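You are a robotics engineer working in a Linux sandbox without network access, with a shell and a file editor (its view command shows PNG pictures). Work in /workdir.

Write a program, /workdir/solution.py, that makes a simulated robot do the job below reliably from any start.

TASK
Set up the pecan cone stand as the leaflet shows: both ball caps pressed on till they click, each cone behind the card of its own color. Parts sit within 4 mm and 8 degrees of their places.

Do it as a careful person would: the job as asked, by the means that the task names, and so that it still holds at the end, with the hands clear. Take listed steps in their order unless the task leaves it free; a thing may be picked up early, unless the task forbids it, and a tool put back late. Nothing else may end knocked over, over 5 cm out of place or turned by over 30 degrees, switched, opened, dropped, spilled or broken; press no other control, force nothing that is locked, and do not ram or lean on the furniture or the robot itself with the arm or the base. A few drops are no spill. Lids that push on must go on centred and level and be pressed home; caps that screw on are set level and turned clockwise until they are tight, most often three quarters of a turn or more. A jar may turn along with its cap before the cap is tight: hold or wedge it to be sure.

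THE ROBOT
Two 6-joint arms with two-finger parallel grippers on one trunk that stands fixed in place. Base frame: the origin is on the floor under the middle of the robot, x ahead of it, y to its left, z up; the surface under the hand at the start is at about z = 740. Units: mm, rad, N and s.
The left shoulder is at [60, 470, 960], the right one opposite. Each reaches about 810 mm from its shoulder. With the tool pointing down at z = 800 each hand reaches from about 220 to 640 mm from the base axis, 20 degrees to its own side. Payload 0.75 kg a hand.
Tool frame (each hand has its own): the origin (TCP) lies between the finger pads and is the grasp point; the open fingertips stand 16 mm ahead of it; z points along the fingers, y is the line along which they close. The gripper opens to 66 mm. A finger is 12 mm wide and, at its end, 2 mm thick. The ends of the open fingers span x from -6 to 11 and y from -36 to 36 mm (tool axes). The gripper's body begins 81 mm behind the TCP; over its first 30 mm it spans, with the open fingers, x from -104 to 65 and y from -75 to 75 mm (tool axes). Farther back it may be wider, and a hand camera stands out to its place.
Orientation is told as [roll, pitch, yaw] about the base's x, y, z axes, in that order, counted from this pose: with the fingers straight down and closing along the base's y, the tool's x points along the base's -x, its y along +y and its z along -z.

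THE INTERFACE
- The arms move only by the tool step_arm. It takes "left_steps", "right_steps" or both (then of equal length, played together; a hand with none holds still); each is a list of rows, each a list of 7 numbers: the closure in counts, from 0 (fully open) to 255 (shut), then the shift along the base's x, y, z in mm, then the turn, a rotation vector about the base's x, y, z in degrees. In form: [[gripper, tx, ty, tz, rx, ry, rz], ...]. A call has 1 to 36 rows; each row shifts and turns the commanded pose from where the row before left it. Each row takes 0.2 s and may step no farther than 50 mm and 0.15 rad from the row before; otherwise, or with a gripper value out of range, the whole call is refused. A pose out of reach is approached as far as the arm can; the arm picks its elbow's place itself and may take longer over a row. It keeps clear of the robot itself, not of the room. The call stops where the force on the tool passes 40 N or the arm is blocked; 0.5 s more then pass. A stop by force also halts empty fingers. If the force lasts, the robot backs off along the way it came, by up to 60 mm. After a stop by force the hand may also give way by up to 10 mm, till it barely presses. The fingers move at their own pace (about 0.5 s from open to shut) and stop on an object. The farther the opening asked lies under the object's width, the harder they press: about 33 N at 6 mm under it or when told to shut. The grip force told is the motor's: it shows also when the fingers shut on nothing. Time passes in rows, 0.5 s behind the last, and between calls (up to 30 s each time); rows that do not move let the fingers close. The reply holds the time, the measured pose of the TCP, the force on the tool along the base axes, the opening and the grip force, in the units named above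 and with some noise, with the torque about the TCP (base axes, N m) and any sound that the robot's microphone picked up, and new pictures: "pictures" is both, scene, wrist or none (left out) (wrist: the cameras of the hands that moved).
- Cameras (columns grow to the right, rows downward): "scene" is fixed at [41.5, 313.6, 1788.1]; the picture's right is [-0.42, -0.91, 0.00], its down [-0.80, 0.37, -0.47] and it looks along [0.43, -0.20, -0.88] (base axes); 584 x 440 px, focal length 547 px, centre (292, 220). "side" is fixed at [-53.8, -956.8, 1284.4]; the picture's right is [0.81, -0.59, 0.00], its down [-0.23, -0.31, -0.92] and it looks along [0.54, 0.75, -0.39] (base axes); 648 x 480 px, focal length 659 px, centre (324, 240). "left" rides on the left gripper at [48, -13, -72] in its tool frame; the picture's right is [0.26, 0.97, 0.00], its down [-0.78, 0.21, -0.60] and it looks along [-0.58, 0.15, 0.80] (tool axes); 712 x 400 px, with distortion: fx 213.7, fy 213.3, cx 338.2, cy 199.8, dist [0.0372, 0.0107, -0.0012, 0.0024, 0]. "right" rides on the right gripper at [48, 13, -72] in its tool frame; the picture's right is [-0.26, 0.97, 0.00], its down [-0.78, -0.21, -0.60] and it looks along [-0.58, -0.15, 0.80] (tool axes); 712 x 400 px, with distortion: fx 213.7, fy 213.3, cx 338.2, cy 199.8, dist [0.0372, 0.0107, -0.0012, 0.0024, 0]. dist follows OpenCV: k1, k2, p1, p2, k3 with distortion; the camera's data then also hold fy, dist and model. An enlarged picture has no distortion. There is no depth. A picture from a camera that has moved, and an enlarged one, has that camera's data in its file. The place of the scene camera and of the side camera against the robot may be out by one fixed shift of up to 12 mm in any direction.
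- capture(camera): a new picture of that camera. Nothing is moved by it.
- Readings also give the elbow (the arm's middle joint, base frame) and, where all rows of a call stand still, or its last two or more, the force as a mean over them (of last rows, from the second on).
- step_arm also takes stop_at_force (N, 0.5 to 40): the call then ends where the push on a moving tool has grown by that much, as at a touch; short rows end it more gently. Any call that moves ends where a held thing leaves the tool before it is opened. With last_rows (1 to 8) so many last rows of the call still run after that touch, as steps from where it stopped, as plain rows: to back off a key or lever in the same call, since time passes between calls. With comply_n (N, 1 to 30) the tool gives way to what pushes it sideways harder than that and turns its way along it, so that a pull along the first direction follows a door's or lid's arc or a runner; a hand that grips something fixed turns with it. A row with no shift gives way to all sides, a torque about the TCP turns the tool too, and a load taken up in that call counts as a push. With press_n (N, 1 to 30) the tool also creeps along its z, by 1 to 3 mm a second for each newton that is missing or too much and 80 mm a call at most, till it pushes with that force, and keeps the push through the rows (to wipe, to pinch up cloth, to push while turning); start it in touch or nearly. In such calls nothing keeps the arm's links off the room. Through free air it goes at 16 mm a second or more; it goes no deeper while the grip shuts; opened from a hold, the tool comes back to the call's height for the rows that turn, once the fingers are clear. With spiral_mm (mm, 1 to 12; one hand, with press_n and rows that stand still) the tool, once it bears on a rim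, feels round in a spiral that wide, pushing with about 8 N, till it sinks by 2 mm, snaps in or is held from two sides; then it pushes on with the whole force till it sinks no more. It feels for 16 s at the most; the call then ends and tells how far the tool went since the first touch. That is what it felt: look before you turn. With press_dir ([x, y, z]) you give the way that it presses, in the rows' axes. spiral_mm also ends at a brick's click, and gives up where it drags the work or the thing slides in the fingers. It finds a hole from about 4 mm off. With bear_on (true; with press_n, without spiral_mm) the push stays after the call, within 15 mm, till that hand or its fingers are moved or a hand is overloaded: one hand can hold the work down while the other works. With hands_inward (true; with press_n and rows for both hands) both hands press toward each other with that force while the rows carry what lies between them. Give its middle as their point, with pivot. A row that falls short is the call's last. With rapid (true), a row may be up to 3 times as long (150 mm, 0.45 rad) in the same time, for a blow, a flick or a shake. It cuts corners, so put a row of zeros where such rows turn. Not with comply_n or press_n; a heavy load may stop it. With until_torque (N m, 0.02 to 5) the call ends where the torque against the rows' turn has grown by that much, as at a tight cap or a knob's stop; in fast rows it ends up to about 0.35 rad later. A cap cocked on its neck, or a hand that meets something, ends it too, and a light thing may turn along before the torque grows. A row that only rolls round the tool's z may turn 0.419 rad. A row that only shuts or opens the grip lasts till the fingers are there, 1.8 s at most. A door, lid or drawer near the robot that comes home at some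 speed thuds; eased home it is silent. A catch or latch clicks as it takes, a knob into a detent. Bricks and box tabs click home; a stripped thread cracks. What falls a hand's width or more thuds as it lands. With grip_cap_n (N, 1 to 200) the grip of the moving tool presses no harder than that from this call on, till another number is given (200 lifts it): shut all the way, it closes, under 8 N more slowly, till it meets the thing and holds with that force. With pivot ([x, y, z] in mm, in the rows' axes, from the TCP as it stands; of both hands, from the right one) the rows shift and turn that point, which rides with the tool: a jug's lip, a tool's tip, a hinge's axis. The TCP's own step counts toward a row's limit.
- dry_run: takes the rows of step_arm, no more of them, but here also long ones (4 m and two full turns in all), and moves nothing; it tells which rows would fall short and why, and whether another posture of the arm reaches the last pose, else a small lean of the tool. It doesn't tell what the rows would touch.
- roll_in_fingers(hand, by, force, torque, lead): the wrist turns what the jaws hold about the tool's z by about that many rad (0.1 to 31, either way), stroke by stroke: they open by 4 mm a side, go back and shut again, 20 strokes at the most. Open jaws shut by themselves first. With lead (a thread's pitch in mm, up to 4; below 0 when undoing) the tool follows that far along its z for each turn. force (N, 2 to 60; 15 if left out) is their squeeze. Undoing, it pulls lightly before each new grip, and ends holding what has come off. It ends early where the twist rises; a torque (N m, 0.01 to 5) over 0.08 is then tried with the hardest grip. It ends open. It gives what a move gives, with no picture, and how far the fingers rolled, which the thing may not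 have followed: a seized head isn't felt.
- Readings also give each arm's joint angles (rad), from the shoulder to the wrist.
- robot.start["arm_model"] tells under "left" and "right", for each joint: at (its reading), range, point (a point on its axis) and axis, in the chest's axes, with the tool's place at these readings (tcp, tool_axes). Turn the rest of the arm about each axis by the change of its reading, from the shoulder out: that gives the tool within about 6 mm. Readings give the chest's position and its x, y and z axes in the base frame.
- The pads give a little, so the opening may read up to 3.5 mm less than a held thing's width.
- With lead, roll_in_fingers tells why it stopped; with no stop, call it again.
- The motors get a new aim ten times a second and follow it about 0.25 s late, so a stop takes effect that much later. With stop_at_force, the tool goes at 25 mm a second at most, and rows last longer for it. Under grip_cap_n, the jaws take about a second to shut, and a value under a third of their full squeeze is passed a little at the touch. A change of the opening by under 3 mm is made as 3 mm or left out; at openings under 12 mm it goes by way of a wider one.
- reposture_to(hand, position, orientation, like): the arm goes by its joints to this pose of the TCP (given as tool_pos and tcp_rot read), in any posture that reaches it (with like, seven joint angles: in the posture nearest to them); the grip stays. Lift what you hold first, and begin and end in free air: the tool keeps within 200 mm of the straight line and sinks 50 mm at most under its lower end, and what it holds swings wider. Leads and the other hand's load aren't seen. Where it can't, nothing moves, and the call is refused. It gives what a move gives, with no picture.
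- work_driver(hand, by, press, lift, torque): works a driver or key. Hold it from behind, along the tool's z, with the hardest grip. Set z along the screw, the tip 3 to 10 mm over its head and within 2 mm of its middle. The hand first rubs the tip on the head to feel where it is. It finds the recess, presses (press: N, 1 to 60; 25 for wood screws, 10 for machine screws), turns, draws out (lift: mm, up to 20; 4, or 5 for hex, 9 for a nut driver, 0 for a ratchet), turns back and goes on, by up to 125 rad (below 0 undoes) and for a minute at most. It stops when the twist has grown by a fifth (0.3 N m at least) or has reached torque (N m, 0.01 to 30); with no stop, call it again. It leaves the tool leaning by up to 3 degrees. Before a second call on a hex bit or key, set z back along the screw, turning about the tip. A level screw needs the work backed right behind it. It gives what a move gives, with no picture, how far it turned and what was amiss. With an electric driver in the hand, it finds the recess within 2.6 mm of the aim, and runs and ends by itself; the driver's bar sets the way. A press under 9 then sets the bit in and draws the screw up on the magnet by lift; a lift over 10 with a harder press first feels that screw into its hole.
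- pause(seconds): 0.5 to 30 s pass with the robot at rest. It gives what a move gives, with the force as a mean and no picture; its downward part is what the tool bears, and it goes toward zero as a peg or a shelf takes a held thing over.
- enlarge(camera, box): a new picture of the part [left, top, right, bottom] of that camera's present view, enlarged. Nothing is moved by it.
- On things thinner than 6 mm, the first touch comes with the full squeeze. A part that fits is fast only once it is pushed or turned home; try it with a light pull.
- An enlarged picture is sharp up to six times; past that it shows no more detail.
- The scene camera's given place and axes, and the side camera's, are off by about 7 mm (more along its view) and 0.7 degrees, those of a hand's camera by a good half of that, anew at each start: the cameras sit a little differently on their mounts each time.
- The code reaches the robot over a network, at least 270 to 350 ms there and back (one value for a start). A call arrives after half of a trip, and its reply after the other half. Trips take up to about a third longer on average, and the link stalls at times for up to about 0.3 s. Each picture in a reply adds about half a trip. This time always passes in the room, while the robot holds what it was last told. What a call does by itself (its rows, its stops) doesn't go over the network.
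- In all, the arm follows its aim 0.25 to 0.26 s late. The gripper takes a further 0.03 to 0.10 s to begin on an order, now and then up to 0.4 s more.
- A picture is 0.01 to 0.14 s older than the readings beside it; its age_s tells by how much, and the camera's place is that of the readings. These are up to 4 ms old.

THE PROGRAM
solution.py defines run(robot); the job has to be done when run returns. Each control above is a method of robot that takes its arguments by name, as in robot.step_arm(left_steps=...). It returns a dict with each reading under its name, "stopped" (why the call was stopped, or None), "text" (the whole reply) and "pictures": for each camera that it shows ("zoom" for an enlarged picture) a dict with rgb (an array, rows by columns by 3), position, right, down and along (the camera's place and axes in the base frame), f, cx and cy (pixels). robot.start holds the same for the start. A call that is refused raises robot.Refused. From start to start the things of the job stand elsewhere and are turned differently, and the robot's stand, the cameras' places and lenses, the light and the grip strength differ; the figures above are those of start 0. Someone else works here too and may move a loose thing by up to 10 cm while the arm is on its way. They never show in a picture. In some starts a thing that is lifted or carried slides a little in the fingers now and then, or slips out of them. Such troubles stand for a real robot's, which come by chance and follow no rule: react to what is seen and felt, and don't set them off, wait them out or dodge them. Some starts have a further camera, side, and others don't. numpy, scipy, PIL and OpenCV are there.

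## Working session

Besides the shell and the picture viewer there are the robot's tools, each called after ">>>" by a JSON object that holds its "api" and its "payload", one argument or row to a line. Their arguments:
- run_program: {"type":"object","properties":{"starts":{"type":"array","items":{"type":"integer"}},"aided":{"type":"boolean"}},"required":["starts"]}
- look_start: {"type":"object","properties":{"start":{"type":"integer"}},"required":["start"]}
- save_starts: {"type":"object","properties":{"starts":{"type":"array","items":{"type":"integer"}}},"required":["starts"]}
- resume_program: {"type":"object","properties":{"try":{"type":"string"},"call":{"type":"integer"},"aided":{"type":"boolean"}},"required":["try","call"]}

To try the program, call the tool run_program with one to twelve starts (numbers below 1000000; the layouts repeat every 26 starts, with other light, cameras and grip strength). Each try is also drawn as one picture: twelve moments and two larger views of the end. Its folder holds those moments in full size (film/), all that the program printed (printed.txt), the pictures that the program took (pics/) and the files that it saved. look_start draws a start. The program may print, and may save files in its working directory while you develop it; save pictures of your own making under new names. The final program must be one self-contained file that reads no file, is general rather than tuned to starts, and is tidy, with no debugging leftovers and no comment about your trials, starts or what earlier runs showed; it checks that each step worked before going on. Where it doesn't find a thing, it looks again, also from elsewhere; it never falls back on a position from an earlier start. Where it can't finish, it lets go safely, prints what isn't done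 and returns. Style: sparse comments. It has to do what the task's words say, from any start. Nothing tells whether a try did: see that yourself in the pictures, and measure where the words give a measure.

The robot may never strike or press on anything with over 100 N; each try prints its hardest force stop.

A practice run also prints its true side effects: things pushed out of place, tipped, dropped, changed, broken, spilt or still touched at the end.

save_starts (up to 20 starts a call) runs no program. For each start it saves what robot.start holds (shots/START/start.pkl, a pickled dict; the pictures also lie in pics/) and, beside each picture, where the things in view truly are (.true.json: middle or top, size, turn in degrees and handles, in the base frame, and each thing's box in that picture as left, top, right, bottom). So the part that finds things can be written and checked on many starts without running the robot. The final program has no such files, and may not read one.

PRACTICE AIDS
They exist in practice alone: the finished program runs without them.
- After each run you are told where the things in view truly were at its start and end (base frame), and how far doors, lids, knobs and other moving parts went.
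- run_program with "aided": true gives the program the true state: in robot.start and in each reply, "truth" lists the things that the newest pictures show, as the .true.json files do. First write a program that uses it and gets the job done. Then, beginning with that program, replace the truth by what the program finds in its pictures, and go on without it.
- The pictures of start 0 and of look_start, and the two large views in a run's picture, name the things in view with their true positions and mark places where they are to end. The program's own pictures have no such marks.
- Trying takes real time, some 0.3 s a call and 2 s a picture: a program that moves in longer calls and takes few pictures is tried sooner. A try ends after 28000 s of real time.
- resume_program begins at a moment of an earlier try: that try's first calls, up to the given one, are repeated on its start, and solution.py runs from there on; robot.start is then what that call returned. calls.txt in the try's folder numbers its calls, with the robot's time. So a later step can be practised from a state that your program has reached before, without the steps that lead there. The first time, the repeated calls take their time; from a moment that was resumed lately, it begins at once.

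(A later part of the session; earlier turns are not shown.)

```bash
cd /workdir; cat src/e_arm.py src/f_sight.py
```

```text
# ---------------------------------------------------------------- arms

UPPER, FORE, HAND, BEND = 305.94, 300.0, 199.7, 0.1974
LOW, HIGH = np.array([[-2.0, -1.5, 0.42, -2.7, 0.2, -2.98], [2.0, 1.17, 2.9, 2.7, 2.14, 2.98]])
SWEEP = np.array([550, 550, 450, 220, 220, 150])
SIDES = {"left": -1.0, "right": 1.0}
TIP, OPEN = np.array([3.5, 0.0, 16.0]), 66.0

# how far each joint trails its aim (rad): by the weights' levers, by friction and by torque (N m)
SAG = np.array([[0, 0, 0, 0], [-47.6, -28.1, -4.6, 3.3], [0, -33.6, -15.5, -4.9],
                [0, 0, -43.4, 5.9], [0, 0, -17.4, -2.5], [0, 0, 0, 6.8]]) / 1000
FRICTION = np.array([[-2.4, -19, -7, -1.2, -4, -2.2], [2.4, 11.5, 7, 1.2, 3, 2.2]]) / 1000
SOFTNESS = 1 / np.array([60.0, 265, 227, 56, 150, 56])
# how far a joint goes before its friction is taken to have turned, and before it trails steadily
REVERSAL, RUN_UP = np.array([[3, 0.7, 1.5, 4, 3, 4], [7, 0, 10, 7, 5, 7]]) / 1000

# spread of what calibration finds: joint offsets, flex of shoulder and elbow, the camera's mount, height
ERRORS = np.r_[rad([1.5, 1, 1, 3, 2, 3]), 0.01, 0.01, 4, 4, 6, rad([0.4, 0.4, 0.4]), 2]


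def shoulder(side):
    return np.array([60.0, -470.0 * side, 960.0])


def chain(side, q):
    """The tool's pose, the joints' axes, a point on each, and the frames of upper arm and forearm."""
    waist = rz(side * q[0])
    upper, fore = waist @ ry(q[1] + BEND), waist @ ry(q[1] + q[2])
    rolled = fore @ rz(side * q[3])
    R = rolled @ ry(q[4]) @ rz(side * q[5])
    top = shoulder(side)
    elbow = top + upper[:, 2] * UPPER
    wrist = elbow + fore[:, 2] * FORE
    axes = np.array([side * Z, waist[:, 1], waist[:, 1], side * fore[:, 2], rolled[:, 1], side * R[:, 2]])
    points = np.array([top, top, elbow, wrist, wrist, wrist])
    return pose(R, wrist + R[:, 2] * HAND), axes, points, (pose(upper, top), pose(rolled, elbow))


def forward(side, q):
    return chain(side, q)[0]


def jacobian(side, q, pivot):
    _, axes, points, _ = chain(side, q)
    return np.vstack([np.cross(axes, pivot - points).T, axes.T])


def inverse(side, T):
    """Joint angles for one or many poses, with the elbow up and the wrist bent forward; straight if out of reach."""
    x, y, z = np.moveaxis(T[..., :3, 3] - HAND * T[..., :3, 2] - shoulder(side), -1, 0)
    d = np.clip(np.sqrt(x * x + y * y + z * z), 100, UPPER + FORE - 0.01)
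    heading, pitch = np.arctan2(y, x), np.arctan2(np.hypot(x, y), z)
    q1 = pitch - np.arccos((UPPER ** 2 + d * d - FORE ** 2) / (2 * UPPER * d)) - BEND
    pitch = pitch + np.arccos((FORE ** 2 + d * d - UPPER ** 2) / (2 * FORE * d))
    c, s, cp, sp = (f(a)[..., None] for a in (heading, pitch) for f in (np.cos, np.sin))
    ahead, across, up = c * T[..., 0, :3] + s * T[..., 1, :3], c * T[..., 1, :3] - s * T[..., 0, :3], T[..., 2, :3]
    under, along = cp * ahead - sp * up, sp * ahead + cp * up
    return np.stack([side * heading, q1, pitch - q1, side * np.arctan2(across[..., 2], under[..., 2]),
                     np.arccos(np.clip(along[..., 2], -1, 1)), side * np.arctan2(along[..., 1], -along[..., 0])], -1)


def levers(side, q):
    """For each joint, the levers (m) of weights at elbow, wrist, along the tool and beside it."""
    T, axes, points, _ = chain(side, q)
    arms = np.array([points[2] - points[1], points[3] - points[2], 200 * T[:3, 2], 200 * T[:3, 0]])
    carried = np.arange(6)[:, None] <= [1, 2, 5, 5]
    return axes @ np.cross(Z, arms).T * carried / 1000


def body(margin, blur, *solids, pitch=6.0):
    """A thing without edges to look for, given by convex solids and the room to be kept round it."""
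    shape = Shape()
    for corners in solids:
        shape.solid(corners)
    thing = Thing("body", T=np.eye(4), shape=shape.bound(pitch))
    thing.margin, thing.blur = margin, blur
    return thing


def slices(*levels):
    return [(x, y, z) for xs, ys, zs in levels for x in xs for y in ys for z in zs]


def arm_bodies(side):
    """Two fingers, hand, forearm and upper arm."""
    fingers = []
    for s in (1, -1):
        tip, pad = ((-1.5, 8.5), (0, 2 * s), [16]), ((-7, 11.5), (1.5 * s, 8 * s), [0])
        neck, root = ((-21, 19), (5 * s, 22 * s), [-38]), ((-22, 26), (6 * s, 29 * s), (-52, -81))
        fingers.append(body(1.0, 1.5, slices(tip, pad, neck), slices(neck, root), pitch=3.0))
    hand = body(4.0, 3.0, slices(((-24, 24), (-75, 75), (-108, -81))), slices(((-33, 33), (-38, 38), (-215, -95))),
                slices(((36, 64), (13 * side - 13, 13 * side + 13), (-96, -66))),
                slices(((-100, -56), (-23, 23), [-92]), ((-106, -30), (-23, 23), [-112]), ((-70, -30), (-23, 23), [-138])))
    fore = body(12.0, 8.0, slices(((-25, 25), (-25, 25), (0, 190))), slices(((-28, 28), (-38, 38), (190, 325))), pitch=15.0)
    upper = body(15.0, 10.0, slices(((-85, 30), (-40, 40), (0, 335))), pitch=25.0)
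    return fingers + [hand, fore, upper]


class Trouble(Exception):
    """A step didn't go as planned; the thing at hand is then looked for and taken up anew."""


class Arm:
    """One arm. Its true pose T is its reading, put right by the calibration and by the last look."""

    def __init__(self, robot, name):
        self.robot, self.name, self.side = robot, name, SIDES[name]
        self.errors, self.bias = np.zeros(len(ERRORS)), np.zeros(6)
        self.bodies, self.ghosts = arm_bodies(self.side), arm_bodies(self.side)
        self.held, self.grip, self.closure, self.heard = None, None, 0, ""
        # for each joint: what it trails beyond the sag when it goes back and forth, and the way it last went
        self.trail, self.way = FRICTION.copy(), np.zeros(6)
        self.note(robot.start)
        self.mount = inv(forward(self.side, self.q)) @ camera_pose(robot.start["pictures"][name])
        self.aim, self.aim_known = forward(self.side, self.q), False

    def note(self, reply):
        roll, pitch, yaw = reply[self.name + "_tcp_rot"]
        self.width = reply[self.name + "_gripper_width"]
        self.stand_at(pose(rz(yaw) @ ry(pitch) @ rx(roll) @ DOWN, reply[self.name + "_tool_pos"]))

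    def stand_at(self, reading):
        self.q = inverse(self.side, reading)
        self.update()

    def update(self):
        self.T = self.place(self.bodies, self.q, self.width)
        if self.held:
            self.held.T = self.T @ self.grip

    def flexed(self, q, errors):
        q = q + errors[:6]
        q[1:3] += errors[6:8] * (levers(self.side, q)[1:3, :2].sum(1) - [0.4, 0.25]) / 0.25
        return q

    def place(self, bodies, q, width):
        """Puts the bodies where the arm is at these readings; gives the tool's pose."""
        T, _, _, (upper, fore) = chain(self.side, self.flexed(q, self.errors))
        T = twist(self.bias + np.r_[0, 0, self.errors[14], 0, 0, 0], T[:3, 3]) @ T
        for thing, frame in zip(bodies, (T @ at(y=width / 2), T @ at(y=-width / 2), T, fore, upper)):
            thing.T = frame
        return T

    def camera_on(self, T, errors):
        return T @ twist(errors[8:14], self.mount[:3, 3]) @ self.mount

    def camera_at(self, q, errors):
        return self.camera_on(at(z=errors[14]) @ forward(self.side, self.flexed(q, errors)), errors)

    def solve(self, T):
        """The readings at which the tool is truly at T, or None."""
        q = inverse(self.side, twist(-self.bias - np.r_[0, 0, self.errors[14], 0, 0, 0], T[:3, 3]) @ T)
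        if q[2] < BEND + 0.05:
            return None
        q -= self.errors[:6]
        q -= self.flexed(q, self.errors) - q - self.errors[:6]
        return q if (q > LOW).all() and (q < HIGH).all() else None

    def sag(self, q):
        return (levers(self.side, q) * SAG).sum(1)

    def aim_for(self, q, force=np.zeros(3)):
        torque = jacobian(self.side, q, forward(self.side, q)[:3, 3])[:3].T @ force / 1000
        back, forth = self.trail
        return q + self.sag(q) + back + (forth - back) * (1 + self.way) / 2 + SOFTNESS * torque

    def play(self, aims, **options):
        """Sends joint aims as rows of the tool's pose; tells whether all of them ran."""
        self.heard = ""
        for first in range(0, len(aims), 36):
            rows = []
            for q in aims[first:first + 36]:
                T = forward(self.side, q)
                step = np.r_[T[:3, 3] - self.aim[:3, 3], deg(rotvec(T[:3, :3] @ self.aim[:3, :3].T))]
                step /= max(1, norm(step[:3]) / 49, norm(step[3:]) / 8.5)
                rows.append([self.closure, *step.tolist()])
                self.aim = pose(rot(rad(step[3:])) @ self.aim[:3, :3], self.aim[:3, 3] + step[:3])
            reply = self.robot.step_arm(**{self.name + "_steps": rows}, **options)
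            self.note(reply)
            self.heard += reply["text"].lower()
            if reply["stopped"]:
                self.aim, self.aim_known = forward(self.side, self.q), False
                return False
        return True

    def reset_aim(self):
        """Tells the robot outright where to aim; in free air only."""
        self.way[:] = 0
        self.aim = forward(self.side, self.aim_for(self.q))
        angles = Rotation.from_matrix(self.aim[:3, :3] @ DOWN).as_euler("xyz")
        self.note(self.robot.reposture_to(hand=self.name, position=self.aim[:3, 3].tolist(), orientation=angles.tolist()))
        self.aim_known = True

    def follow(self, path, learn=0.0):
        """Runs through joint readings, and learns that share of what the joints still lack at the end."""
        aims, before = [], self.q
        for q in path:
            self.way = np.clip(self.way + (q - before) / REVERSAL, -1, 1)
            aims.append(self.aim_for(q))
            before = q
        if not self.play(aims + aims[-1:]):
            raise Trouble(f"the {self.name} arm was stopped")
        shares = learn * (0.65 + 0.35 * np.outer([-1, 1], self.way))
        self.trail = np.clip(self.trail + shares * (path[-1] - self.q), FRICTION - 0.02, FRICTION + 0.02)
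        self.trail = np.sort(self.trail, axis=0)

    def straight(self, A, B, speed):
        """Joint readings along the line from A to B at speed mm a row, or None beyond the reach."""
        xi = untwist(B @ inv(A), A[:3, 3])
        path = [self.solve(between(A, B, t)) for t in eased(max(norm(xi[:3]), 300 * norm(xi[3:])) / speed)]
        if any(q is None for q in path) or abs(np.diff([path[0]] + path, axis=0)).max() > 1:
            return None
        return path

    def move(self, *poses, speed=15.0):
        paths = [self.straight(A, B, speed) for A, B in zip((self.T,) + poses, poses)]
        if None in paths:
            raise Trouble(f"out of the {self.name} arm's reach")
        self.follow(sum(paths, []))

    def descend(self, T, learn):
        """Comes down to T in free air. Each joint takes a run-up, so that its friction is the same each time."""
        up, top, q = (self.solve(goal) for goal in (raised(self.T, 4), raised(T, 9), T))
        if up is None or top is None or q is None:
            raise Trouble(f"out of the {self.name} arm's reach")
        top = top - RUN_UP * np.where(q - top > -0.0005, 1, -1)
        rows = norm((top - up) * SWEEP) / 12
        self.follow([up] + [up + (top - up) * t for t in eased(rows + 0.01)] + [top + (q - top) * t for t in (0, 0.3, 0.6, 0.85, 1)], learn)

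    def push(self, *forces):
        """Bears down where the tool stands, with one force (N) after the other."""
        self.way = np.sign(np.linalg.solve(jacobian(self.side, self.q, self.T[:3, 3]), -np.eye(6)[2])) * [0, 1, 1, 0, 0, 0]
        if not self.play([self.aim_for(self.q, -force * Z) for force in forces]):
            raise Trouble(f"the {self.name} arm was stopped")

    def hold(self, thing, grip):
        """Takes it that the thing sits in the fingers at grip, but may have slid along the pads."""
        self.held, self.grip, tool = thing, grip, inv(grip)
        thing.sit(self, grip, spread((1.0, 0.4, 1.0), (0.7, 1.5, 0.5), tool[:3, :3]), apply(tool, TIP))
        self.update()

    def miss(self, T, points):
        """How far points that ride with the tool are from where they would be with the tool at T."""
        return apply(T, points) - apply(self.T, points)

    def set_fingers(self, width, force=200):
        self.closure = int(np.clip(round((OPEN - width) / 0.2588), 0, 255))
        row = [self.closure, 0, 0, 0, 0, 0, 0]
        self.note(self.robot.step_arm(**{self.name + "_steps": [row] * (3 if force > 100 else 7)}, grip_cap_n=force))


def eased(rows):
    """Shares of a way of so many full rows, with a gentle start and end."""
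    n = int(np.ceil(rows)) + (2 if rows > 1 else 0)
    steps = np.minimum(np.minimum(np.arange(n) + 1, n - np.arange(n) - 0.3) / 2.2, 1) if n > 1 else np.ones(1)
    return np.cumsum(steps) / steps.sum()


# ---------------------------------------------------------------- what is where

KIT = (("rack", None, 1), ("base", None, 1), ("shelf", None, 2), ("sign", "dark", 1), ("cone", "red", 2),
       ("cone", "green", 2), ("cone", "blue", 2), ("cap", "red", 2), ("leaflet", "white", 1))
WORK_MIDDLE, WORK_HALF = np.array([520.0, 0.0, TABLE]), np.array([330.0, 520.0])


def round_about(centre, half, height=0.0):
    """The corners of a box that stands on centre."""
    half = half * np.ones(2)
    return np.array(slices(((-half[0], half[0]), (-half[1], half[1]), (0, height)))) + centre


class Calibration:
    """The errors of an arm, as a freedom of the views of its camera."""

    def __init__(self, arm):
        self.arm, self.z, self.readings = arm, np.zeros(len(ERRORS)), {}

    def set(self, z):
        for view, q in self.readings.items():
            view.T = squared_up(self.arm.camera_at(q, z * ERRORS) @ inv(self.arm.camera_at(q, self.z * ERRORS)) @ view.T)
        self.z, self.arm.errors = z, z * ERRORS
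        self.arm.update()

    def slopes(self, q):
        T = self.arm.camera_at(q, self.z * ERRORS)
        moved = (self.arm.camera_at(q, (self.z + d) * ERRORS) for d in np.eye(len(ERRORS)) * 1e-3)
        return np.array([untwist(M @ inv(T), T[:3, 3]) for M in moved]).T * 1e3

    def motion(self, trace):
        if trace.view not in self.readings:
            return np.zeros((len(trace), len(ERRORS)))
        return -trace.motion(trace.view.eye) @ self.slopes(self.readings[trace.view])


class Scene:
    """The things on the table and the cameras that keep track of them."""

    def __init__(self, robot):
        self.robot, self.things, self.edge = robot, [], None
        self.arms = {name: Arm(robot, name) for name in SIDES}
        self.lenses = {name: View(picture) for name, picture in robot.start["pictures"].items()}
        self.fixed = {name: lens.T for name, lens in self.lenses.items() if name not in SIDES}

    def all(self, kind, paint=None):
        return [t for t in self.things if t.kind == kind and paint in (None, t.paint)]

    def family(self, thing):
        return [thing] + [member for t in self.things if t.on is thing for member in self.family(t)]

    def screens(self):
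        return [part for arm in self.arms.values() for part in arm.bodies]

    def lens(self, camera):
        arm, like = self.arms.get(camera), self.lenses[camera]
        T = arm.camera_on(arm.T, arm.errors) if arm else self.fixed[camera]
        return Lens(T, like.f, like.c, like.w, like.h, self.screens())

    def snap(self, camera, P):
        """A picture of the camera, enlarged to hold the points P."""
        lens = self.lens(camera)
        size = np.array([lens.w, lens.h])
        uv = np.clip(lens.project(np.asarray(P))[0], 0, size)
        half = size / 2 * np.clip((np.ptp(uv, axis=0) / size).max(), 1 / 6, 1)
        middle = np.clip((uv.min(0) + uv.max(0)) / 2, half, size - half)
        box = np.r_[middle - half, middle + half].round().astype(int).tolist()
        view = View(self.robot.enlarge(camera=camera, box=box)["pictures"]["zoom"], camera)
        if camera in self.arms:
            self.arms[camera].stand_at(view.T @ inv(self.arms[camera].mount))
        view.T, view.screens = self.lens(camera).T, [copy(part) for part in self.screens()]
        return view

    def missing(self):
        return [(kind, paint) for kind, paint, count in KIT for _ in range(count - len(self.all(kind, paint)))]

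    def gather(self, views):
        """Adds those things of the kit that are still missing and show in the views."""
        for kind, paint in dict.fromkeys(self.missing()):
            make = stocked_rack if kind == "rack" else lambda: [Thing(kind, paint, np.eye(4))]
            fits = [fit for view in views for fit in detect(view, make(), WORK_MIDDLE, WORK_HALF, self.things)]
            for sure, T in sorted(fits, key=lambda fit: -fit[0]):
                group = make()
                put(group, T)
                apart = all(gap(group[0], t, 0) > -5 and norm(group[0].middle - t.middle) > 15 for t in self.things)
                if sure > 0.7 and apart and (kind, paint) in self.missing():
                    self.things += group

    def find_edge(self, views):
        """Where the table ends on the robot's side."""
        xs = np.arange(360.0, 150, -3)
        P = np.array([[(x, y, TABLE) for y in range(-400, 500, 20)] for x in xs])
        drops = []
        for view in views:
            v, u, shown = view.pixels(P)
            light = np.where(shown & ~view.covered(self.things)[v, u], tone(view.smooth[v, u])[..., 0], np.nan)
            drops.append(light[:-4] - light[4:])
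        drops = np.hstack(drops)
        steep = ((drops > 0.15).sum(1) > 0.6 * np.isfinite(drops).sum(1) + 3)
        nearest = min(apply(t.T, t.shape.wires)[:, 0].min() for t in self.things)
        self.edge = min(xs[4:][steep].max() + 3, nearest) if steep.any() else nearest

    def freedom(self, thing, scale):
        if thing.on is None:
            return Freedom(self.family(thing), sliding(0.6, 0.35) * scale, thing.middle)
        home = thing.on.T @ thing.seat
        pivot = apply(home, thing.pivot)
        L = np.kron(np.eye(2), home[:3, :3]) @ thing.play * scale
        return Freedom(self.family(thing), L, pivot, untwist(thing.T @ inv(home), pivot))

    def look(self, cameras, P, focus):
        """Fits all that shows round the points P to new pictures.

        focus tells for some things how many times their usual play they may be off; gives how sure each of them is."""
        return self.fit([self.snap(camera, P) for camera in cameras], focus)

    def fit(self, views, focus):
        movable = views + self.things + [part for view in views for part in view.screens]
        before = [m.T for m in movable]
        groups = [[t for t in self.family(thing) if t is thing or t not in focus] for thing in focus]
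        groups.append([t for t in self.things if not any(t in group for group in groups)])
        best = None
        for wide in (False, True):
            for m, T in zip(movable, before):
                m.T = T
            arms = {}
            for name, arm in self.arms.items():
                riding = [m for v in views if v.camera == name for m in (v, *v.screens)] + [arm.held] * bool(arm.held)
                if riding:
                    arms[arm] = Freedom(riding, spread(1.2, 0.3) * (1 + wide), arm.T[:3, 3] - arm.bias[:3], arm.bias)
            cameras = [Freedom([v], spread(0.6, 0.05), next(iter(focus)).middle) for v in views if v.camera in self.fixed]
            own = {thing: self.freedom(thing, focus.get(thing, 1)) for thing in self.things}
            traced = lambda: [[Trace(v, group, self.things, most=300) for v in views] for group in groups if group]
            traces = traced()
            if wide:
                for freedom in arms.values():
                    marks = [t for t in traces[-1] if t.view in freedom.members and len(t) > 80]
                    search(marks, freedom)
                for thing, some in zip(focus, traces):
                    search(some, own[thing])
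                traces = traced()
            freedoms = [*arms.values(), *cameras, *own.values()]
            refine(sum(traces, []), freedoms, (5, 4, 3))
            traces = traced()
            refine(sum(traces, []), freedoms, (2, 2))
            sure = [quality(some, thing) for thing, some in zip(focus, traces)]
            merit = np.mean(sure) + 0.5 * support(traces[-1]) - 0.03 * wide
            if best is None or merit > best[0]:
                best = merit, sure, [m.T for m in movable], {arm: f.L @ f.z for arm, f in arms.items()}
            if min(sure) > 0.8:
                break
        _, sure, poses, biases = best
        for m, T in zip(movable, poses):
            m.T = squared_up(T)
        for arm, bias in biases.items():
            arm.bias = bias
            if arm.held:
                arm.grip = squared_up(inv(arm.place(arm.bodies, arm.q, arm.width)) @ arm.held.T)
            arm.update()
        return sure
```

```bash
cd /workdir; cat src/g_motion.py src/h_plan.py
```

```text
# ---------------------------------------------------------------- getting about

CALIBRATION_VIEWS = (((420, -300, 960), 0, 0, 0), ((430, -250, 960), 90, 0, 0), ((430, -250, 960), -70, 0, 0),
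                     ((450, -120, 960), -30, 30, 50), ((330, -120, 950), 50, 0, 0), ((400, -80, 950), 50, 35, 50),
                     ((300, -100, 950), 140, 20, 50), ((330, -330, 980), 20, 35, 30), ((400, -200, 960), 30, 30, 80),
                     ((380, -150, 980), -20, 15, 0), ((450, -200, 990), 110, 25, 20), ((350, -220, 970), 60, 40, 30))


def pointing(position, yaw=0.0, lean=0.0, toward=0.0):
    """A tool pose: fingers down, turned by yaw, then leaning toward a heading; in degrees."""
    return pose(rot(rz(rad(toward)) @ -Y * rad(lean)) @ rz(rad(yaw)) @ DOWN, position)


def grown_way(start, goal, clear):
    """A way through the joints' space, found by growing a tree of clear moves from either end; or None."""
    rng = np.random.default_rng(0)
    trees = [[start]], [[goal]]
    nearest = lambda tree, q: min(tree, key=lambda way: norm((way[-1] - q) * SWEEP))
    for k in range(1200):
        toward = start + (goal - start) * rng.random(6) + rng.normal(size=6) * 0.45 - [0, 0.4, 0, 0, 0, 0]
        toward = np.clip(toward, LOW + 0.05, HIGH - 0.05)
        way = nearest(trees[k % 2], toward)
        q = way[-1] + (toward - way[-1]) * min(1, rng.uniform(30, 150) / norm((toward - way[-1]) * SWEEP))
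        if clear(way[-1], q):
            trees[k % 2].append(way + [q])
            rest = nearest(trees[1 - k % 2], q)
            if clear(q, rest[-1]):
                way = (way + [q] + rest[::-1])[::-1 if k % 2 else 1]
                short = way[:1]
                while len(way) > 1:
                    way = way[next(i for i in range(len(way) - 1, 0, -1) if i == 1 or clear(way[0], way[i])):]
                    short.append(way[0])
                return short
    return None


class Cell(Scene):
    """The scene, with ways through it for the arms."""

    def __init__(self, robot):
        super().__init__(robot)
        self.table = body(0.0, 0.0, slices(((0, 1200), (-1200, 900), (600, TABLE))), pitch=5000)
        # the robot's own platform, and what lies to both sides of the work
        self.bounds = [body(margin, 0.0, slices(limits), pitch=5000) for margin, limits in (
            (5.0, ((-300, 172), (-700, 700), (600, 835))), (-20.0, ((-300, 1200), (590, 900), (600, 2000))),
            (5.0, ((200, 1200), (-1200, -590), (600, 860))))]
        self.parks = {}

    def other(self, arm):
        return next(a for a in self.arms.values() if a is not arm)

    def room(self, arm, q, width, others, limit, load=None):
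        """The least room, beyond their margins, between others and the arm at q with a load (shape and grip)."""
        T = arm.place(arm.ghosts, q, width)
        moving = arm.ghosts + ([Thing("load", T=T @ load[1], shape=load[0])] if load else [])
        apart = norm(np.array([m.middle for m in moving])[:, None] - [o.middle for o in others], axis=2)
        apart -= np.add.outer([m.shape.radius for m in moving], [o.shape.radius for o in others])
        for i, k in zip(*np.nonzero(apart < limit + 30)):
            margin = moving[i].margin + others[k].margin
            limit = min(limit, gap(moving[i], others[k], limit + margin) - margin)
        return limit

    def obstacles(self, *without):
        return [t for t in self.things if t not in without] + self.bounds + [self.table]

    def above(self, arm, q, height, inward=0):
        """The readings with the tool raised from where it is at q, and drawn in toward the shoulder."""
        T = arm.place(arm.ghosts, q, arm.width)
        T[2, 3] = max(T[2, 3], height)
        toward = unit((shoulder(arm.side) - T[:3, 3]) * [1, 1, 0])
        ways = (arm.solve(pose(p=toward * d) @ T) for d in range(inward, inward + 200, 20))
        return next((way for way in ways if way is not None), q)

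    def route(self, arm, goal, apart):
        """Joint readings to pass through on a clear way to goal, or None; there the arms are so far apart."""
        load = arm.held and (arm.held.shape, arm.grip)
        others = self.obstacles(arm.held) + self.other(arm).bodies
        room = lambda q, limit: self.room(arm, q, arm.width, others, limit, load)
        if self.room(arm, goal, arm.width, self.other(arm).bodies, apart, load) < apart:
            return None
        ends = [(q, room(q, 25)) for q in (arm.q, goal)]

        @cache
        def clear(a, b):
            a, b = np.array(a), np.array(b)
            length, gone = norm((b - a) * SWEEP), 0
            while gone < length:
                q = a + (b - a) * gone / length
                need = min(20, *(min(r - 2, 10) + 0.08 * norm((q - end) * SWEEP) for end, r in ends))
                spare = room(q, need + 40) - need
                if spare < 0:
                    return False
                gone += spare + max(need, 5) * 0.7
            return True

        options = [[arm.q, goal]]
        for height in (830, 880, 930, 990, 1050, 1110):
            a, b = (self.above(arm, q, height) for q in (arm.q, goal))
            for inward in (0, 100, 200):
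                via = [self.above(arm, q, height, inward) for q in (arm.q, goal)]
                options += [[arm.q, via[0], goal], [arm.q, via[1], goal], [arm.q, *via, goal], [arm.q, a, *via, b, goal]]
        for option in sorted(options, key=lambda o: norm(np.diff(o, axis=0) * SWEEP, axis=1).sum()):
            if all(clear(tuple(a), tuple(b)) for a, b in zip(option, option[1:])):
                return option
        return grown_way(arm.q, goal, lambda a, b: clear(tuple(a), tuple(b))) if apart < 10 else None

    def travel(self, arm, T, giving_way=True):
        """Takes the tool to T by a clear way; the other arm makes room if it has to."""
        if not arm.aim_known:
            arm.reset_aim()
        if norm(T[:3, 3] - arm.T[:3, 3]) > 80:
            arm.bias = np.zeros(6)
            arm.update()
        goal = arm.solve(T)
        if goal is None:
            raise Trouble(f"out of the {arm.name} arm's reach")
        route = self.route(arm, goal, 30 if giving_way else 2)
        if route is None and giving_way:
            self.park(self.other(arm))
            route = self.route(arm, goal, 2)
        if route is None:
            raise Trouble(f"no clear way for the {arm.name} arm")
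        path = []
        for a, b in zip(route, route[1:]):
            rows = max(norm((b - a) * SWEEP) / 38, norm(b - a) / 0.12)
            if rows > 0.05:
                path += [a + (b - a) * t for t in eased(rows)]
        arm.follow(path or [goal], 0.5)

    def park(self, arm):
        self.travel(arm, self.parks[arm.name], giving_way=False)

    def parking_places(self, arm):
        """Poses out of the way, those first that hide least of the table from the fixed cameras."""
        P = WORK_MIDDLE + np.c_[np.mgrid[-280:281:40, -480:481:40].reshape(2, -1).T, np.zeros(15 * 25)]
        places = []
        for heading in (-70, -40, -10, 20, 50) if arm.side > 0 else (-5, -25, -45):
            T = pointing(shoulder(arm.side) + rz(rad(heading)) @ [270, 0, 110], heading)
            arm.place(arm.ghosts, arm.solve(T), OPEN)
            hidden = sum((~in_sight(eye[:3, 3], P, arm.ghosts)).mean() * (1 if name == "scene" else 0.3)
                         for name, eye in self.fixed.items())
            places.append((hidden + 0.0002 * arm.side * heading, T))
        return [T for _, T in sorted(places, key=lambda place: place[0])]

    def overview(self, camera):
        views = [self.snap(camera, round_about(np.array([500, y, TABLE]), (260, 200))) for y in (300, 20, -270)]
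        for view in views:
            view.doubt = (12.0, 0.5)
        return views

    def survey(self):
        """Finds the kit, and calibrates the cameras and the arms on it."""
        places = {name: self.parking_places(arm) for name, arm in self.arms.items()}
        views = []
        for turn in (1, 0):
            self.parks = {name: some[0 if turn else -1] for name, some in places.items()}
            for name, arm in self.arms.items():
                self.travel(arm, self.parks[name])
            views += self.overview("scene")
            self.gather(views[-3:])
            if len(self.missing()) < 4:
                break
        if len(self.missing()) > 9:
            raise Trouble("the kit isn't to be seen")
        self.parks = {name: some[0] for name, some in places.items()}
        views = self.calibrate(views)
        self.find_edge(views)
        for thing in [t for t in self.things if t.on is None]:
            traces = [Trace(view, self.family(thing), self.things) for view in views]
            if max(quality([trace], thing) * (len(trace) > 10) for trace in traces) < 0.6 or support(traces) < 0.4:
                self.things = [t for t in self.things if t not in self.family(thing)]
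        self.gather(views)

    def calibrate(self, views):
        fits = {name: Calibration(arm) for name, arm in self.arms.items()}
        freedoms = [*fits.values(), Freedom(self.things, sliding(15, 0.8), WORK_MIDDLE)]
        freedoms += [self.freedom(thing, 5) for thing in self.things if thing.on is None]
        marks = [t for t in self.things if t.kind != "leaflet"]
        freedoms.append(Freedom(views, spread(9, 0.7), views[0].eye))
        traces = [Trace(view, marks) for view in views]
        doubt = refine(traces, freedoms, (5, 4, 3))
        for k, (name, arm) in enumerate(self.arms.items()):
            fit, own = fits[name], slice(k * len(ERRORS), (k + 1) * len(ERRORS))
            for (x, y, z), yaw, lean, toward in CALIBRATION_VIEWS:
                if len(fit.readings) == 8:
                    break
                try:
                    self.travel(arm, pointing((x, y if arm.side > 0 else 80 - y, z), arm.side * yaw, lean, arm.side * toward))
                except Trouble:
                    continue
                view = self.snap(name, apply(self.lens(name).T, [(-100, -93, 100), (110, 30, 100)]))
                J, expected = fit.slopes(arm.q), view.T
                S = J @ doubt[own, own] @ J.T + spread(2.5, 0.5) ** 2 + spread((12, 12, 0), 0) ** 2 * (not fit.readings)
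                free = Freedom([view] + view.screens, 1.3 * np.linalg.cholesky(S), view.eye)
                search([Trace(view, marks)], free, 1500)
                trace = Trace(view, marks)
                refine([trace], [free], (5, 4, 3, 2))
                if support([trace]) > 0.55:
                    eye = expected[:3, 3]
                    freedoms.append(Freedom([view], spread(0.4, 0.08), eye, untwist(view.T @ inv(expected), eye)))
                    fit.readings[view] = arm.q
                    traces.append(trace)
                    doubt = refine(traces, freedoms, (3, 2))
            self.park(arm)
            if len(fit.readings) < 5:
                raise Trouble(f"the {name} arm couldn't be calibrated")
        for camera in self.fixed.keys() - {"scene"}:
            some = [Trace(view, marks) for view in self.overview(camera)]
            free = Freedom([trace.view for trace in some], spread(10, 0.7), self.fixed[camera][:3, 3])
            search(some, free, 1500)
            refine(some, [free], (5, 4, 3, 2))
            if support(some) > 0.6:
                freedoms.append(free)
                traces += some
        views = [trace.view for trace in traces]
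        refine([Trace(view, marks) for view in views], freedoms, (3, 2, 2))
        self.fixed = {view.camera: view.T for view in views if view.camera in self.fixed}
        return views


# ---------------------------------------------------------------- holds

def pinch(point, closing, approach):
    R = np.column_stack([np.cross(closing, approach), closing, approach])
    return pose(R, point - R @ TIP)


class Grips:
    """The ways to hold a kind of thing, as tool poses in its frame; turns leave the thing looking the same."""

    def __init__(self, kind, closing, width, opening, rise, points, leans, turns=1, past=0.0, force=200):
        self.closing, self.width, self.opening, self.rise, self.force = closing, width, opening, rise, force
        self.turns = np.array([at(yaw=2 * np.pi * k / turns) for k in range(turns)])
        hand, thing = arm_bodies(1)[2], Thing(kind, T=np.eye(4))
        poses, costs = [], []
        for point, cost in points:
            for lean in rad(leans):
                approach = rot(closing * lean) @ -Z
                lift = 5 * abs(np.sin(lean)) * (point[2] < 5)
                for sense in (1, -1):
                    hand.T = pinch(np.array(point) + past * approach + lift * Z, sense * closing, approach)
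                    if gap(hand, thing, 10) > 6:
                        poses.append(hand.T)
                        costs.append(cost + 0.6 * lean ** 2)
        self.poses, self.costs = np.array(poses), np.array(costs)


def both_ways(most, step):
    return np.arange(-most, most + 1, step)


LIFTS = {
    "board": Grips("board", X, 10, 22, 50, [((0, 5, 66), 0), ((0, 25, 88), 0.3), ((0, -20, 66), 0.3)], both_ways(50, 10)),
    "shelf": Grips("shelf", Y, 54, 66, 30, [((0, 0, 2.5), 0)], both_ways(40, 10), turns=2),
    "cap": Grips("cap", Y, 23.6, 36, 35, [((0, 0, 10.9), 0)], range(0, 51, 10), turns=24, past=4),
    "cone": Grips("cone", Y, 41, 58, 40, [((0, 0, 95), 0)], range(20, 111, 10), turns=24, past=5, force=12),
    "post": Grips("post", Y, 18, 32, 40, [((0, 0, 60), 0)], range(0, 91, 10), turns=24, past=5),
    "sign": Grips("sign", Y, 16, 34, 35, [((x, 0, 26), abs(x) / 40) for x in (-50, -25, 0, 25, 50)], both_ways(60, 15)),
    "card": Grips("card", Y, 2, 14, 25, [((0, 0, 34), 0)], both_ways(30, 10))}
LIFTS["sign"].turns = LIFTS["shelf"].turns
SLIDES = {
    "base": Grips("base", X, 10.4, 17.5, 35, [((u, v, 9), abs(v) / 200) for u in (-122.8, 122.8) for v in (-36, 0, 62)],
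                  both_ways(45, 15)),
    "sign": Grips("sign", Y, 16, 40, 35, [((x, 0, 24), abs(x) / 200) for x in (-112, -70, 70, 112)], both_ways(60, 15))}


def strain(arm, T):
    """How near to their limits tool poses bring the joints; infinite beyond them."""
    q = inverse(arm.side, T) - arm.errors[:6]
    spare = np.minimum(q - LOW, HIGH - q)
    return np.where(spare.min(-1) > 0.04, 6 * (np.maximum(0.4 - spare, 0) ** 2).sum(-1), np.inf)


class Stances:
    """What it costs an arm to hold a thing at each of many poses, by grip and turn; room is checked on demand."""

    def __init__(self, cell, arm, thing, poses, grips, rise, extra=0.0):
        self.cell, self.arm, self.thing, self.poses, self.grips, self.rise = cell, arm, thing, np.array(poses), grips, rise
        self.holds = grips.turns[None] @ grips.poses[:, None]
        tools = self.poses[0] @ self.holds
        fit = (abs(tools[..., 2, 1]) < 0.3) & (tools[..., 2, 2] < 0.2)
        crooked = 6 * tools[fit][:, 2, 1] ** 2
        tools = self.poses[:, None] @ self.holds[fit]
        self.cost = np.full((len(poses),) + fit.shape, np.inf)
        self.cost[:, fit] = (strain(arm, tools) + strain(arm, raised(tools, rise + 8))) / 2 + crooked
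        self.cost += np.reshape(extra, (-1, 1, 1)) + grips.costs[:, None] / 2
        self.best, self.checked = self.cost.min(2), set()

    def hold(self, p, g):
        return self.holds[g, self.cost[p, g].argmin()]

    def confirm(self, p, g):
        """Whether the best turn for this pose and grip is known to have room; else its cost is put right."""
        key = p, g, self.cost[p, g].argmin()
        if key in self.checked:
            return True
        self.checked.add(key)
        self.cost[key] += self.cell.crowding(self.arm, self.thing, self.poses[p] @ self.holds[key[1:]], self.grips, self.rise)
        self.best[p, g] = self.cost[p, g].min()
        return False


def resting(x, y, yaw, level=TABLE):
    """Many poses on a level."""
    T = np.zeros(np.shape(x) + (4, 4)) + at(z=level)
    T[..., 0, 0], T[..., 0, 1], T[..., 0, 3] = np.cos(yaw), -np.sin(yaw), x
    T[..., 1, 0], T[..., 1, 1], T[..., 1, 3] = np.sin(yaw), np.cos(yaw), y
    return T


def footprint(thing, poses):
    """For many poses of a thing, points that cover what it takes up of the table."""
    P = np.vstack(thing.shape.corners)
    outline = P[ConvexHull(apply(poses[0], P)[:, :2]).vertices]
    rim = np.vstack([np.linspace(a, b, int(norm(b - a) / 14) + 1, endpoint=False)
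                     for a, b in zip(outline, np.roll(outline, 1, 0))])
    P = np.vstack([rim[::k] * share + outline.mean(0) * (1 - share) for k, share in ((1, 1), (2, 0.7), (3, 0.4), (9, 0.1))])
    return P @ poses[:, :2, :3].transpose(0, 2, 1) + poses[:, None, :2, 3]


def floor_room(prints, things):
    """The least distance on the table between each footprint and the things."""
    free = np.ones((600, 400), np.uint8)
    cells = lambda P: np.round((P + [0, 900]) / 3).astype(np.int32)
    for thing in things:
        for corners in thing.shape.corners:
            cv2.fillConvexPoly(free, cv2.convexHull(cells(apply(thing.T, corners)[:, :2])), 0)
    cell = np.clip(cells(prints), 0, [399, 599])
    return 3 * np.minimum(cv2.distanceTransform(free, cv2.DIST_L2, 5), 99)[cell[..., 1], cell[..., 0]].min(-1)


# ---------------------------------------------------------------- plans

class Planner(Cell):
    """Works out which arm takes a thing how, and where it goes next."""

    def crowding(self, arm, thing, tool, grips, rise):
        """What the lack of room for the open hand costs, at a tool pose and above it."""
        others, room = self.obstacles(thing)[:-1], 12.0
        for height in (0, rise / 2, rise):
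            q = arm.solve(raised(tool, height))
            if q is None:
                return np.inf
            room = self.room(arm, q, grips.opening, others, room)
            if room < 0 or any(gap(part, self.table, 20) < part.margin for part in arm.ghosts[2:4]):
                return np.inf
        return (1 - room / 12) ** 2

    def stances(self, thing, poses, rise=0.0, extra=0.0):
        grips = LIFTS[thing.kind]
        return [Stances(self, arm, thing, poses, grips, max(rise, grips.rise), extra) for arm in self.arms.values()]

    def direct(self, starts, ends):
        """The cheapest carry by one arm: cost, arm, hold, and the pose of the thing at its end."""
        for _ in range(3000):
            costs = np.array([a.best[0] + b.best for a, b in zip(starts, ends)])
            k, p, g = np.unravel_index(costs.argmin(), costs.shape)
            if costs[k, p, g] == np.inf:
                break
            if starts[k].confirm(0, g) and ends[k].confirm(p, g):
                return costs[k, p, g], starts[k].arm, starts[k].hold(0, g), ends[k].poses[p]
        return np.inf, None, None, None

    def by_table(self, starts, stops, ends):
        """The cheapest carry to a stop from which another carry leads to the end; given like a direct one."""
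        for _ in range(3000):
            first, second = (np.hstack([a.best[0] + b.best for a, b in zip(some, stops)]) for some in (starts, ends))
            costs = first.min(1) + second.min(1)
            p = costs.argmin()
            if costs[p] == np.inf:
                break
            (k, g), (j, h) = (divmod(leg[p].argmin(), leg.shape[1] // 2) for leg in (first, second))
            if starts[k].confirm(0, g) and ends[j].confirm(0, h) and stops[k].confirm(p, g) and stops[j].confirm(p, h):
                return costs[p], starts[k].arm, starts[k].hold(0, g), stops[k].poses[p]
        return np.inf, None, None, None

    def by_hand(self, thing, starts, ends):
        """The cheapest way from hand to hand: cost, giver, its hold, the pose of the thing, and the taker's hold."""
        x, y, z, yaw = np.mgrid[290:400:50, -140:61:100, 1010:1071:60, 0:360:30].reshape(4, -1)
        poses = resting(x, y, rad(yaw))
        poses[:, 2, 3] = z
        grips = copy(LIFTS[thing.kind])
        grips.turns = grips.turns[:1]
        air = [Stances(self, arm, thing, poses, grips, 10) for arm in self.arms.values()]
        costs = np.array([(starts[k].best[0] + air[k].best)[:, :, None] + (ends[1 - k].best[0] + air[1 - k].best)[:, None]
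                          for k in (0, 1)])
        tips = grips.poses[:, :3, :3] @ TIP + grips.poses[:, :3, 3]
        costs[..., norm(tips[:, None] - tips, axis=2) < 40] = np.inf
        for _ in range(1500):
            k, p, g, h = np.unravel_index(costs.argmin(), costs.shape)
            if costs[k, p, g, h] == np.inf:
                break
            for some, index, part in ((starts[k], g, costs[k, :, g]), (ends[1 - k], h, costs[k, :, :, h])):
                before = some.best[0, index]
                if not some.confirm(0, index):
                    part += some.best[0, index] - before
                    break
            else:
                giver, taker = air[k].arm, air[1 - k].arm
                q, other = giver.solve(poses[p] @ grips.poses[g]), taker.solve(poses[p] @ grips.poses[h])
                if q is not None and other is not None:
                    giver.place(giver.ghosts, q, grips.opening)
                    if min(gap(a, b, 15) for a in giver.ghosts[:3] for b in self.hand_at(taker, other, grips.opening)) < 15:
                        costs[:, :, g, h] = np.inf
                    elif min(self.room(taker, other, grips.opening, giver.ghosts + self.obstacles(thing), 5),
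                             self.room(giver, q, grips.opening, self.obstacles(thing), 5, (thing.shape, inv(grips.poses[g])))) >= 5:
                        return costs[k, p, g, h], giver, starts[k].hold(0, g), poses[p], (grips.poses[g], grips.poses[h])
                costs[k, p, g, h] = np.inf
        return np.inf, None, None, None, None

    def hand_at(self, arm, q, width):
        arm.place(arm.ghosts, q, width)
        return arm.ghosts[:3]

    def stops(self, thing, keep_clear=()):
        """Stances for laying a thing down on a free spot, or a shelf on the other one."""
        x, y, yaw = np.mgrid[int(self.edge):660:18, -440:441:22, 0:thing.period:15].reshape(3, -1)
        poses = resting(x, y, rad(yaw)) @ RESTS.get(thing.kind, np.eye(4))
        prints = footprint(thing, poses)
        room = floor_room(prints, self.obstacles(*self.family(thing))[:-1] + list(keep_clear))
        extra = np.where(room > 14, (np.maximum(45 - room, 0) / 30) ** 2, np.inf)
        extra += np.where(prints[..., 0].min(1) > self.edge + 6, 0, np.inf)
        extra += norm(poses[:, :2, 3] - thing.T[:2, 3], axis=1) / 1500
        for other in self.all("shelf") * (thing.kind == "shelf"):
            if other is not thing and self.family(other) == [other] and other.on is None:
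                # set off to one side, so that the fingers can't catch both
                tops = np.array([other.T @ at(y=y, z=10) for y in (-11, 11)])
                clear = floor_room(footprint(thing, tops), keep_clear) > 10
                poses, extra = np.vstack([poses, tops]), np.r_[extra, np.where(clear, -1.0, np.inf)]
        pick = np.argsort(extra)[:min(np.isfinite(extra).sum(), 2500)]
        if not len(pick):
            raise Trouble(f"there is no room to lay the {thing} down")
        return self.stances(thing, poses[pick], extra=extra[pick])

    def way_over_table(self, thing, worth, movable=()):
        """Poses through which a thing can be slid to where worth, a cost of poses, is least."""
        here = np.r_[thing.T[:2, 3], yaw_of(thing.T)]
        steps = np.mgrid[-24:5, -16:17, 0:36]
        nodes = steps.reshape(3, -1).T * [15, 15, rad(10)] + here
        poses = resting(*nodes.T)
        start = np.flatnonzero(~steps.any(0).ravel())[0]
        prints = footprint(thing, poses)
        room = floor_room(prints, self.obstacles(thing, *movable)[:-1])
        toll = 1 + (np.maximum(28 - room, 0) / 8) ** 2
        for other in movable:
            toll += {"shelf": 0.3, "cap": 1.0}.get(other.kind, 4.0) * (floor_room(prints, [other]) < 14)
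        free = np.flatnonzero((room >= min(9, room[start] - 1)) & (nodes[:, 0] >= min(self.edge + 60, here[0])))
        tools = poses[free, None] @ SLIDES[thing.kind].poses
        holdable = np.zeros((len(nodes), 2 * tools.shape[1]), bool)
        holdable[free] = np.hstack([np.isfinite(strain(arm, tools)) for arm in self.arms.values()])
        links = []
        for step in np.delete(np.mgrid[-1:2, -1:2, -1:2].reshape(3, -1).T, 13, 0):
            ahead = np.ravel_multi_index((np.array(np.unravel_index(free, steps.shape[1:])).T + step).T, steps.shape[1:],
                                         mode=("clip", "clip", "wrap"))
            ok = (holdable[free] & holdable[ahead]).any(1) & (ahead != free)
            links.append(np.c_[free, ahead, 0.02 * norm(step) * (toll[free] + toll[ahead]) / 2][ok])
        a, b, length = np.vstack(links).T
        graph = csr_array((length, (a.astype(np.int32), b.astype(np.int32))), shape=(len(nodes),) * 2)
        costs, before = dijkstra(graph, indices=start, return_predecessors=True)
        reached = np.isfinite(costs)
        costs[reached] += worth(poses[reached]) + 0.15 * toll[reached]
        costs[start] -= 0.3
        way = [costs.argmin()]
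        if costs[way[0]] == np.inf:
            return None
        while way[0] != start:
            way.insert(0, before[way[0]])
        return poses[way]
```

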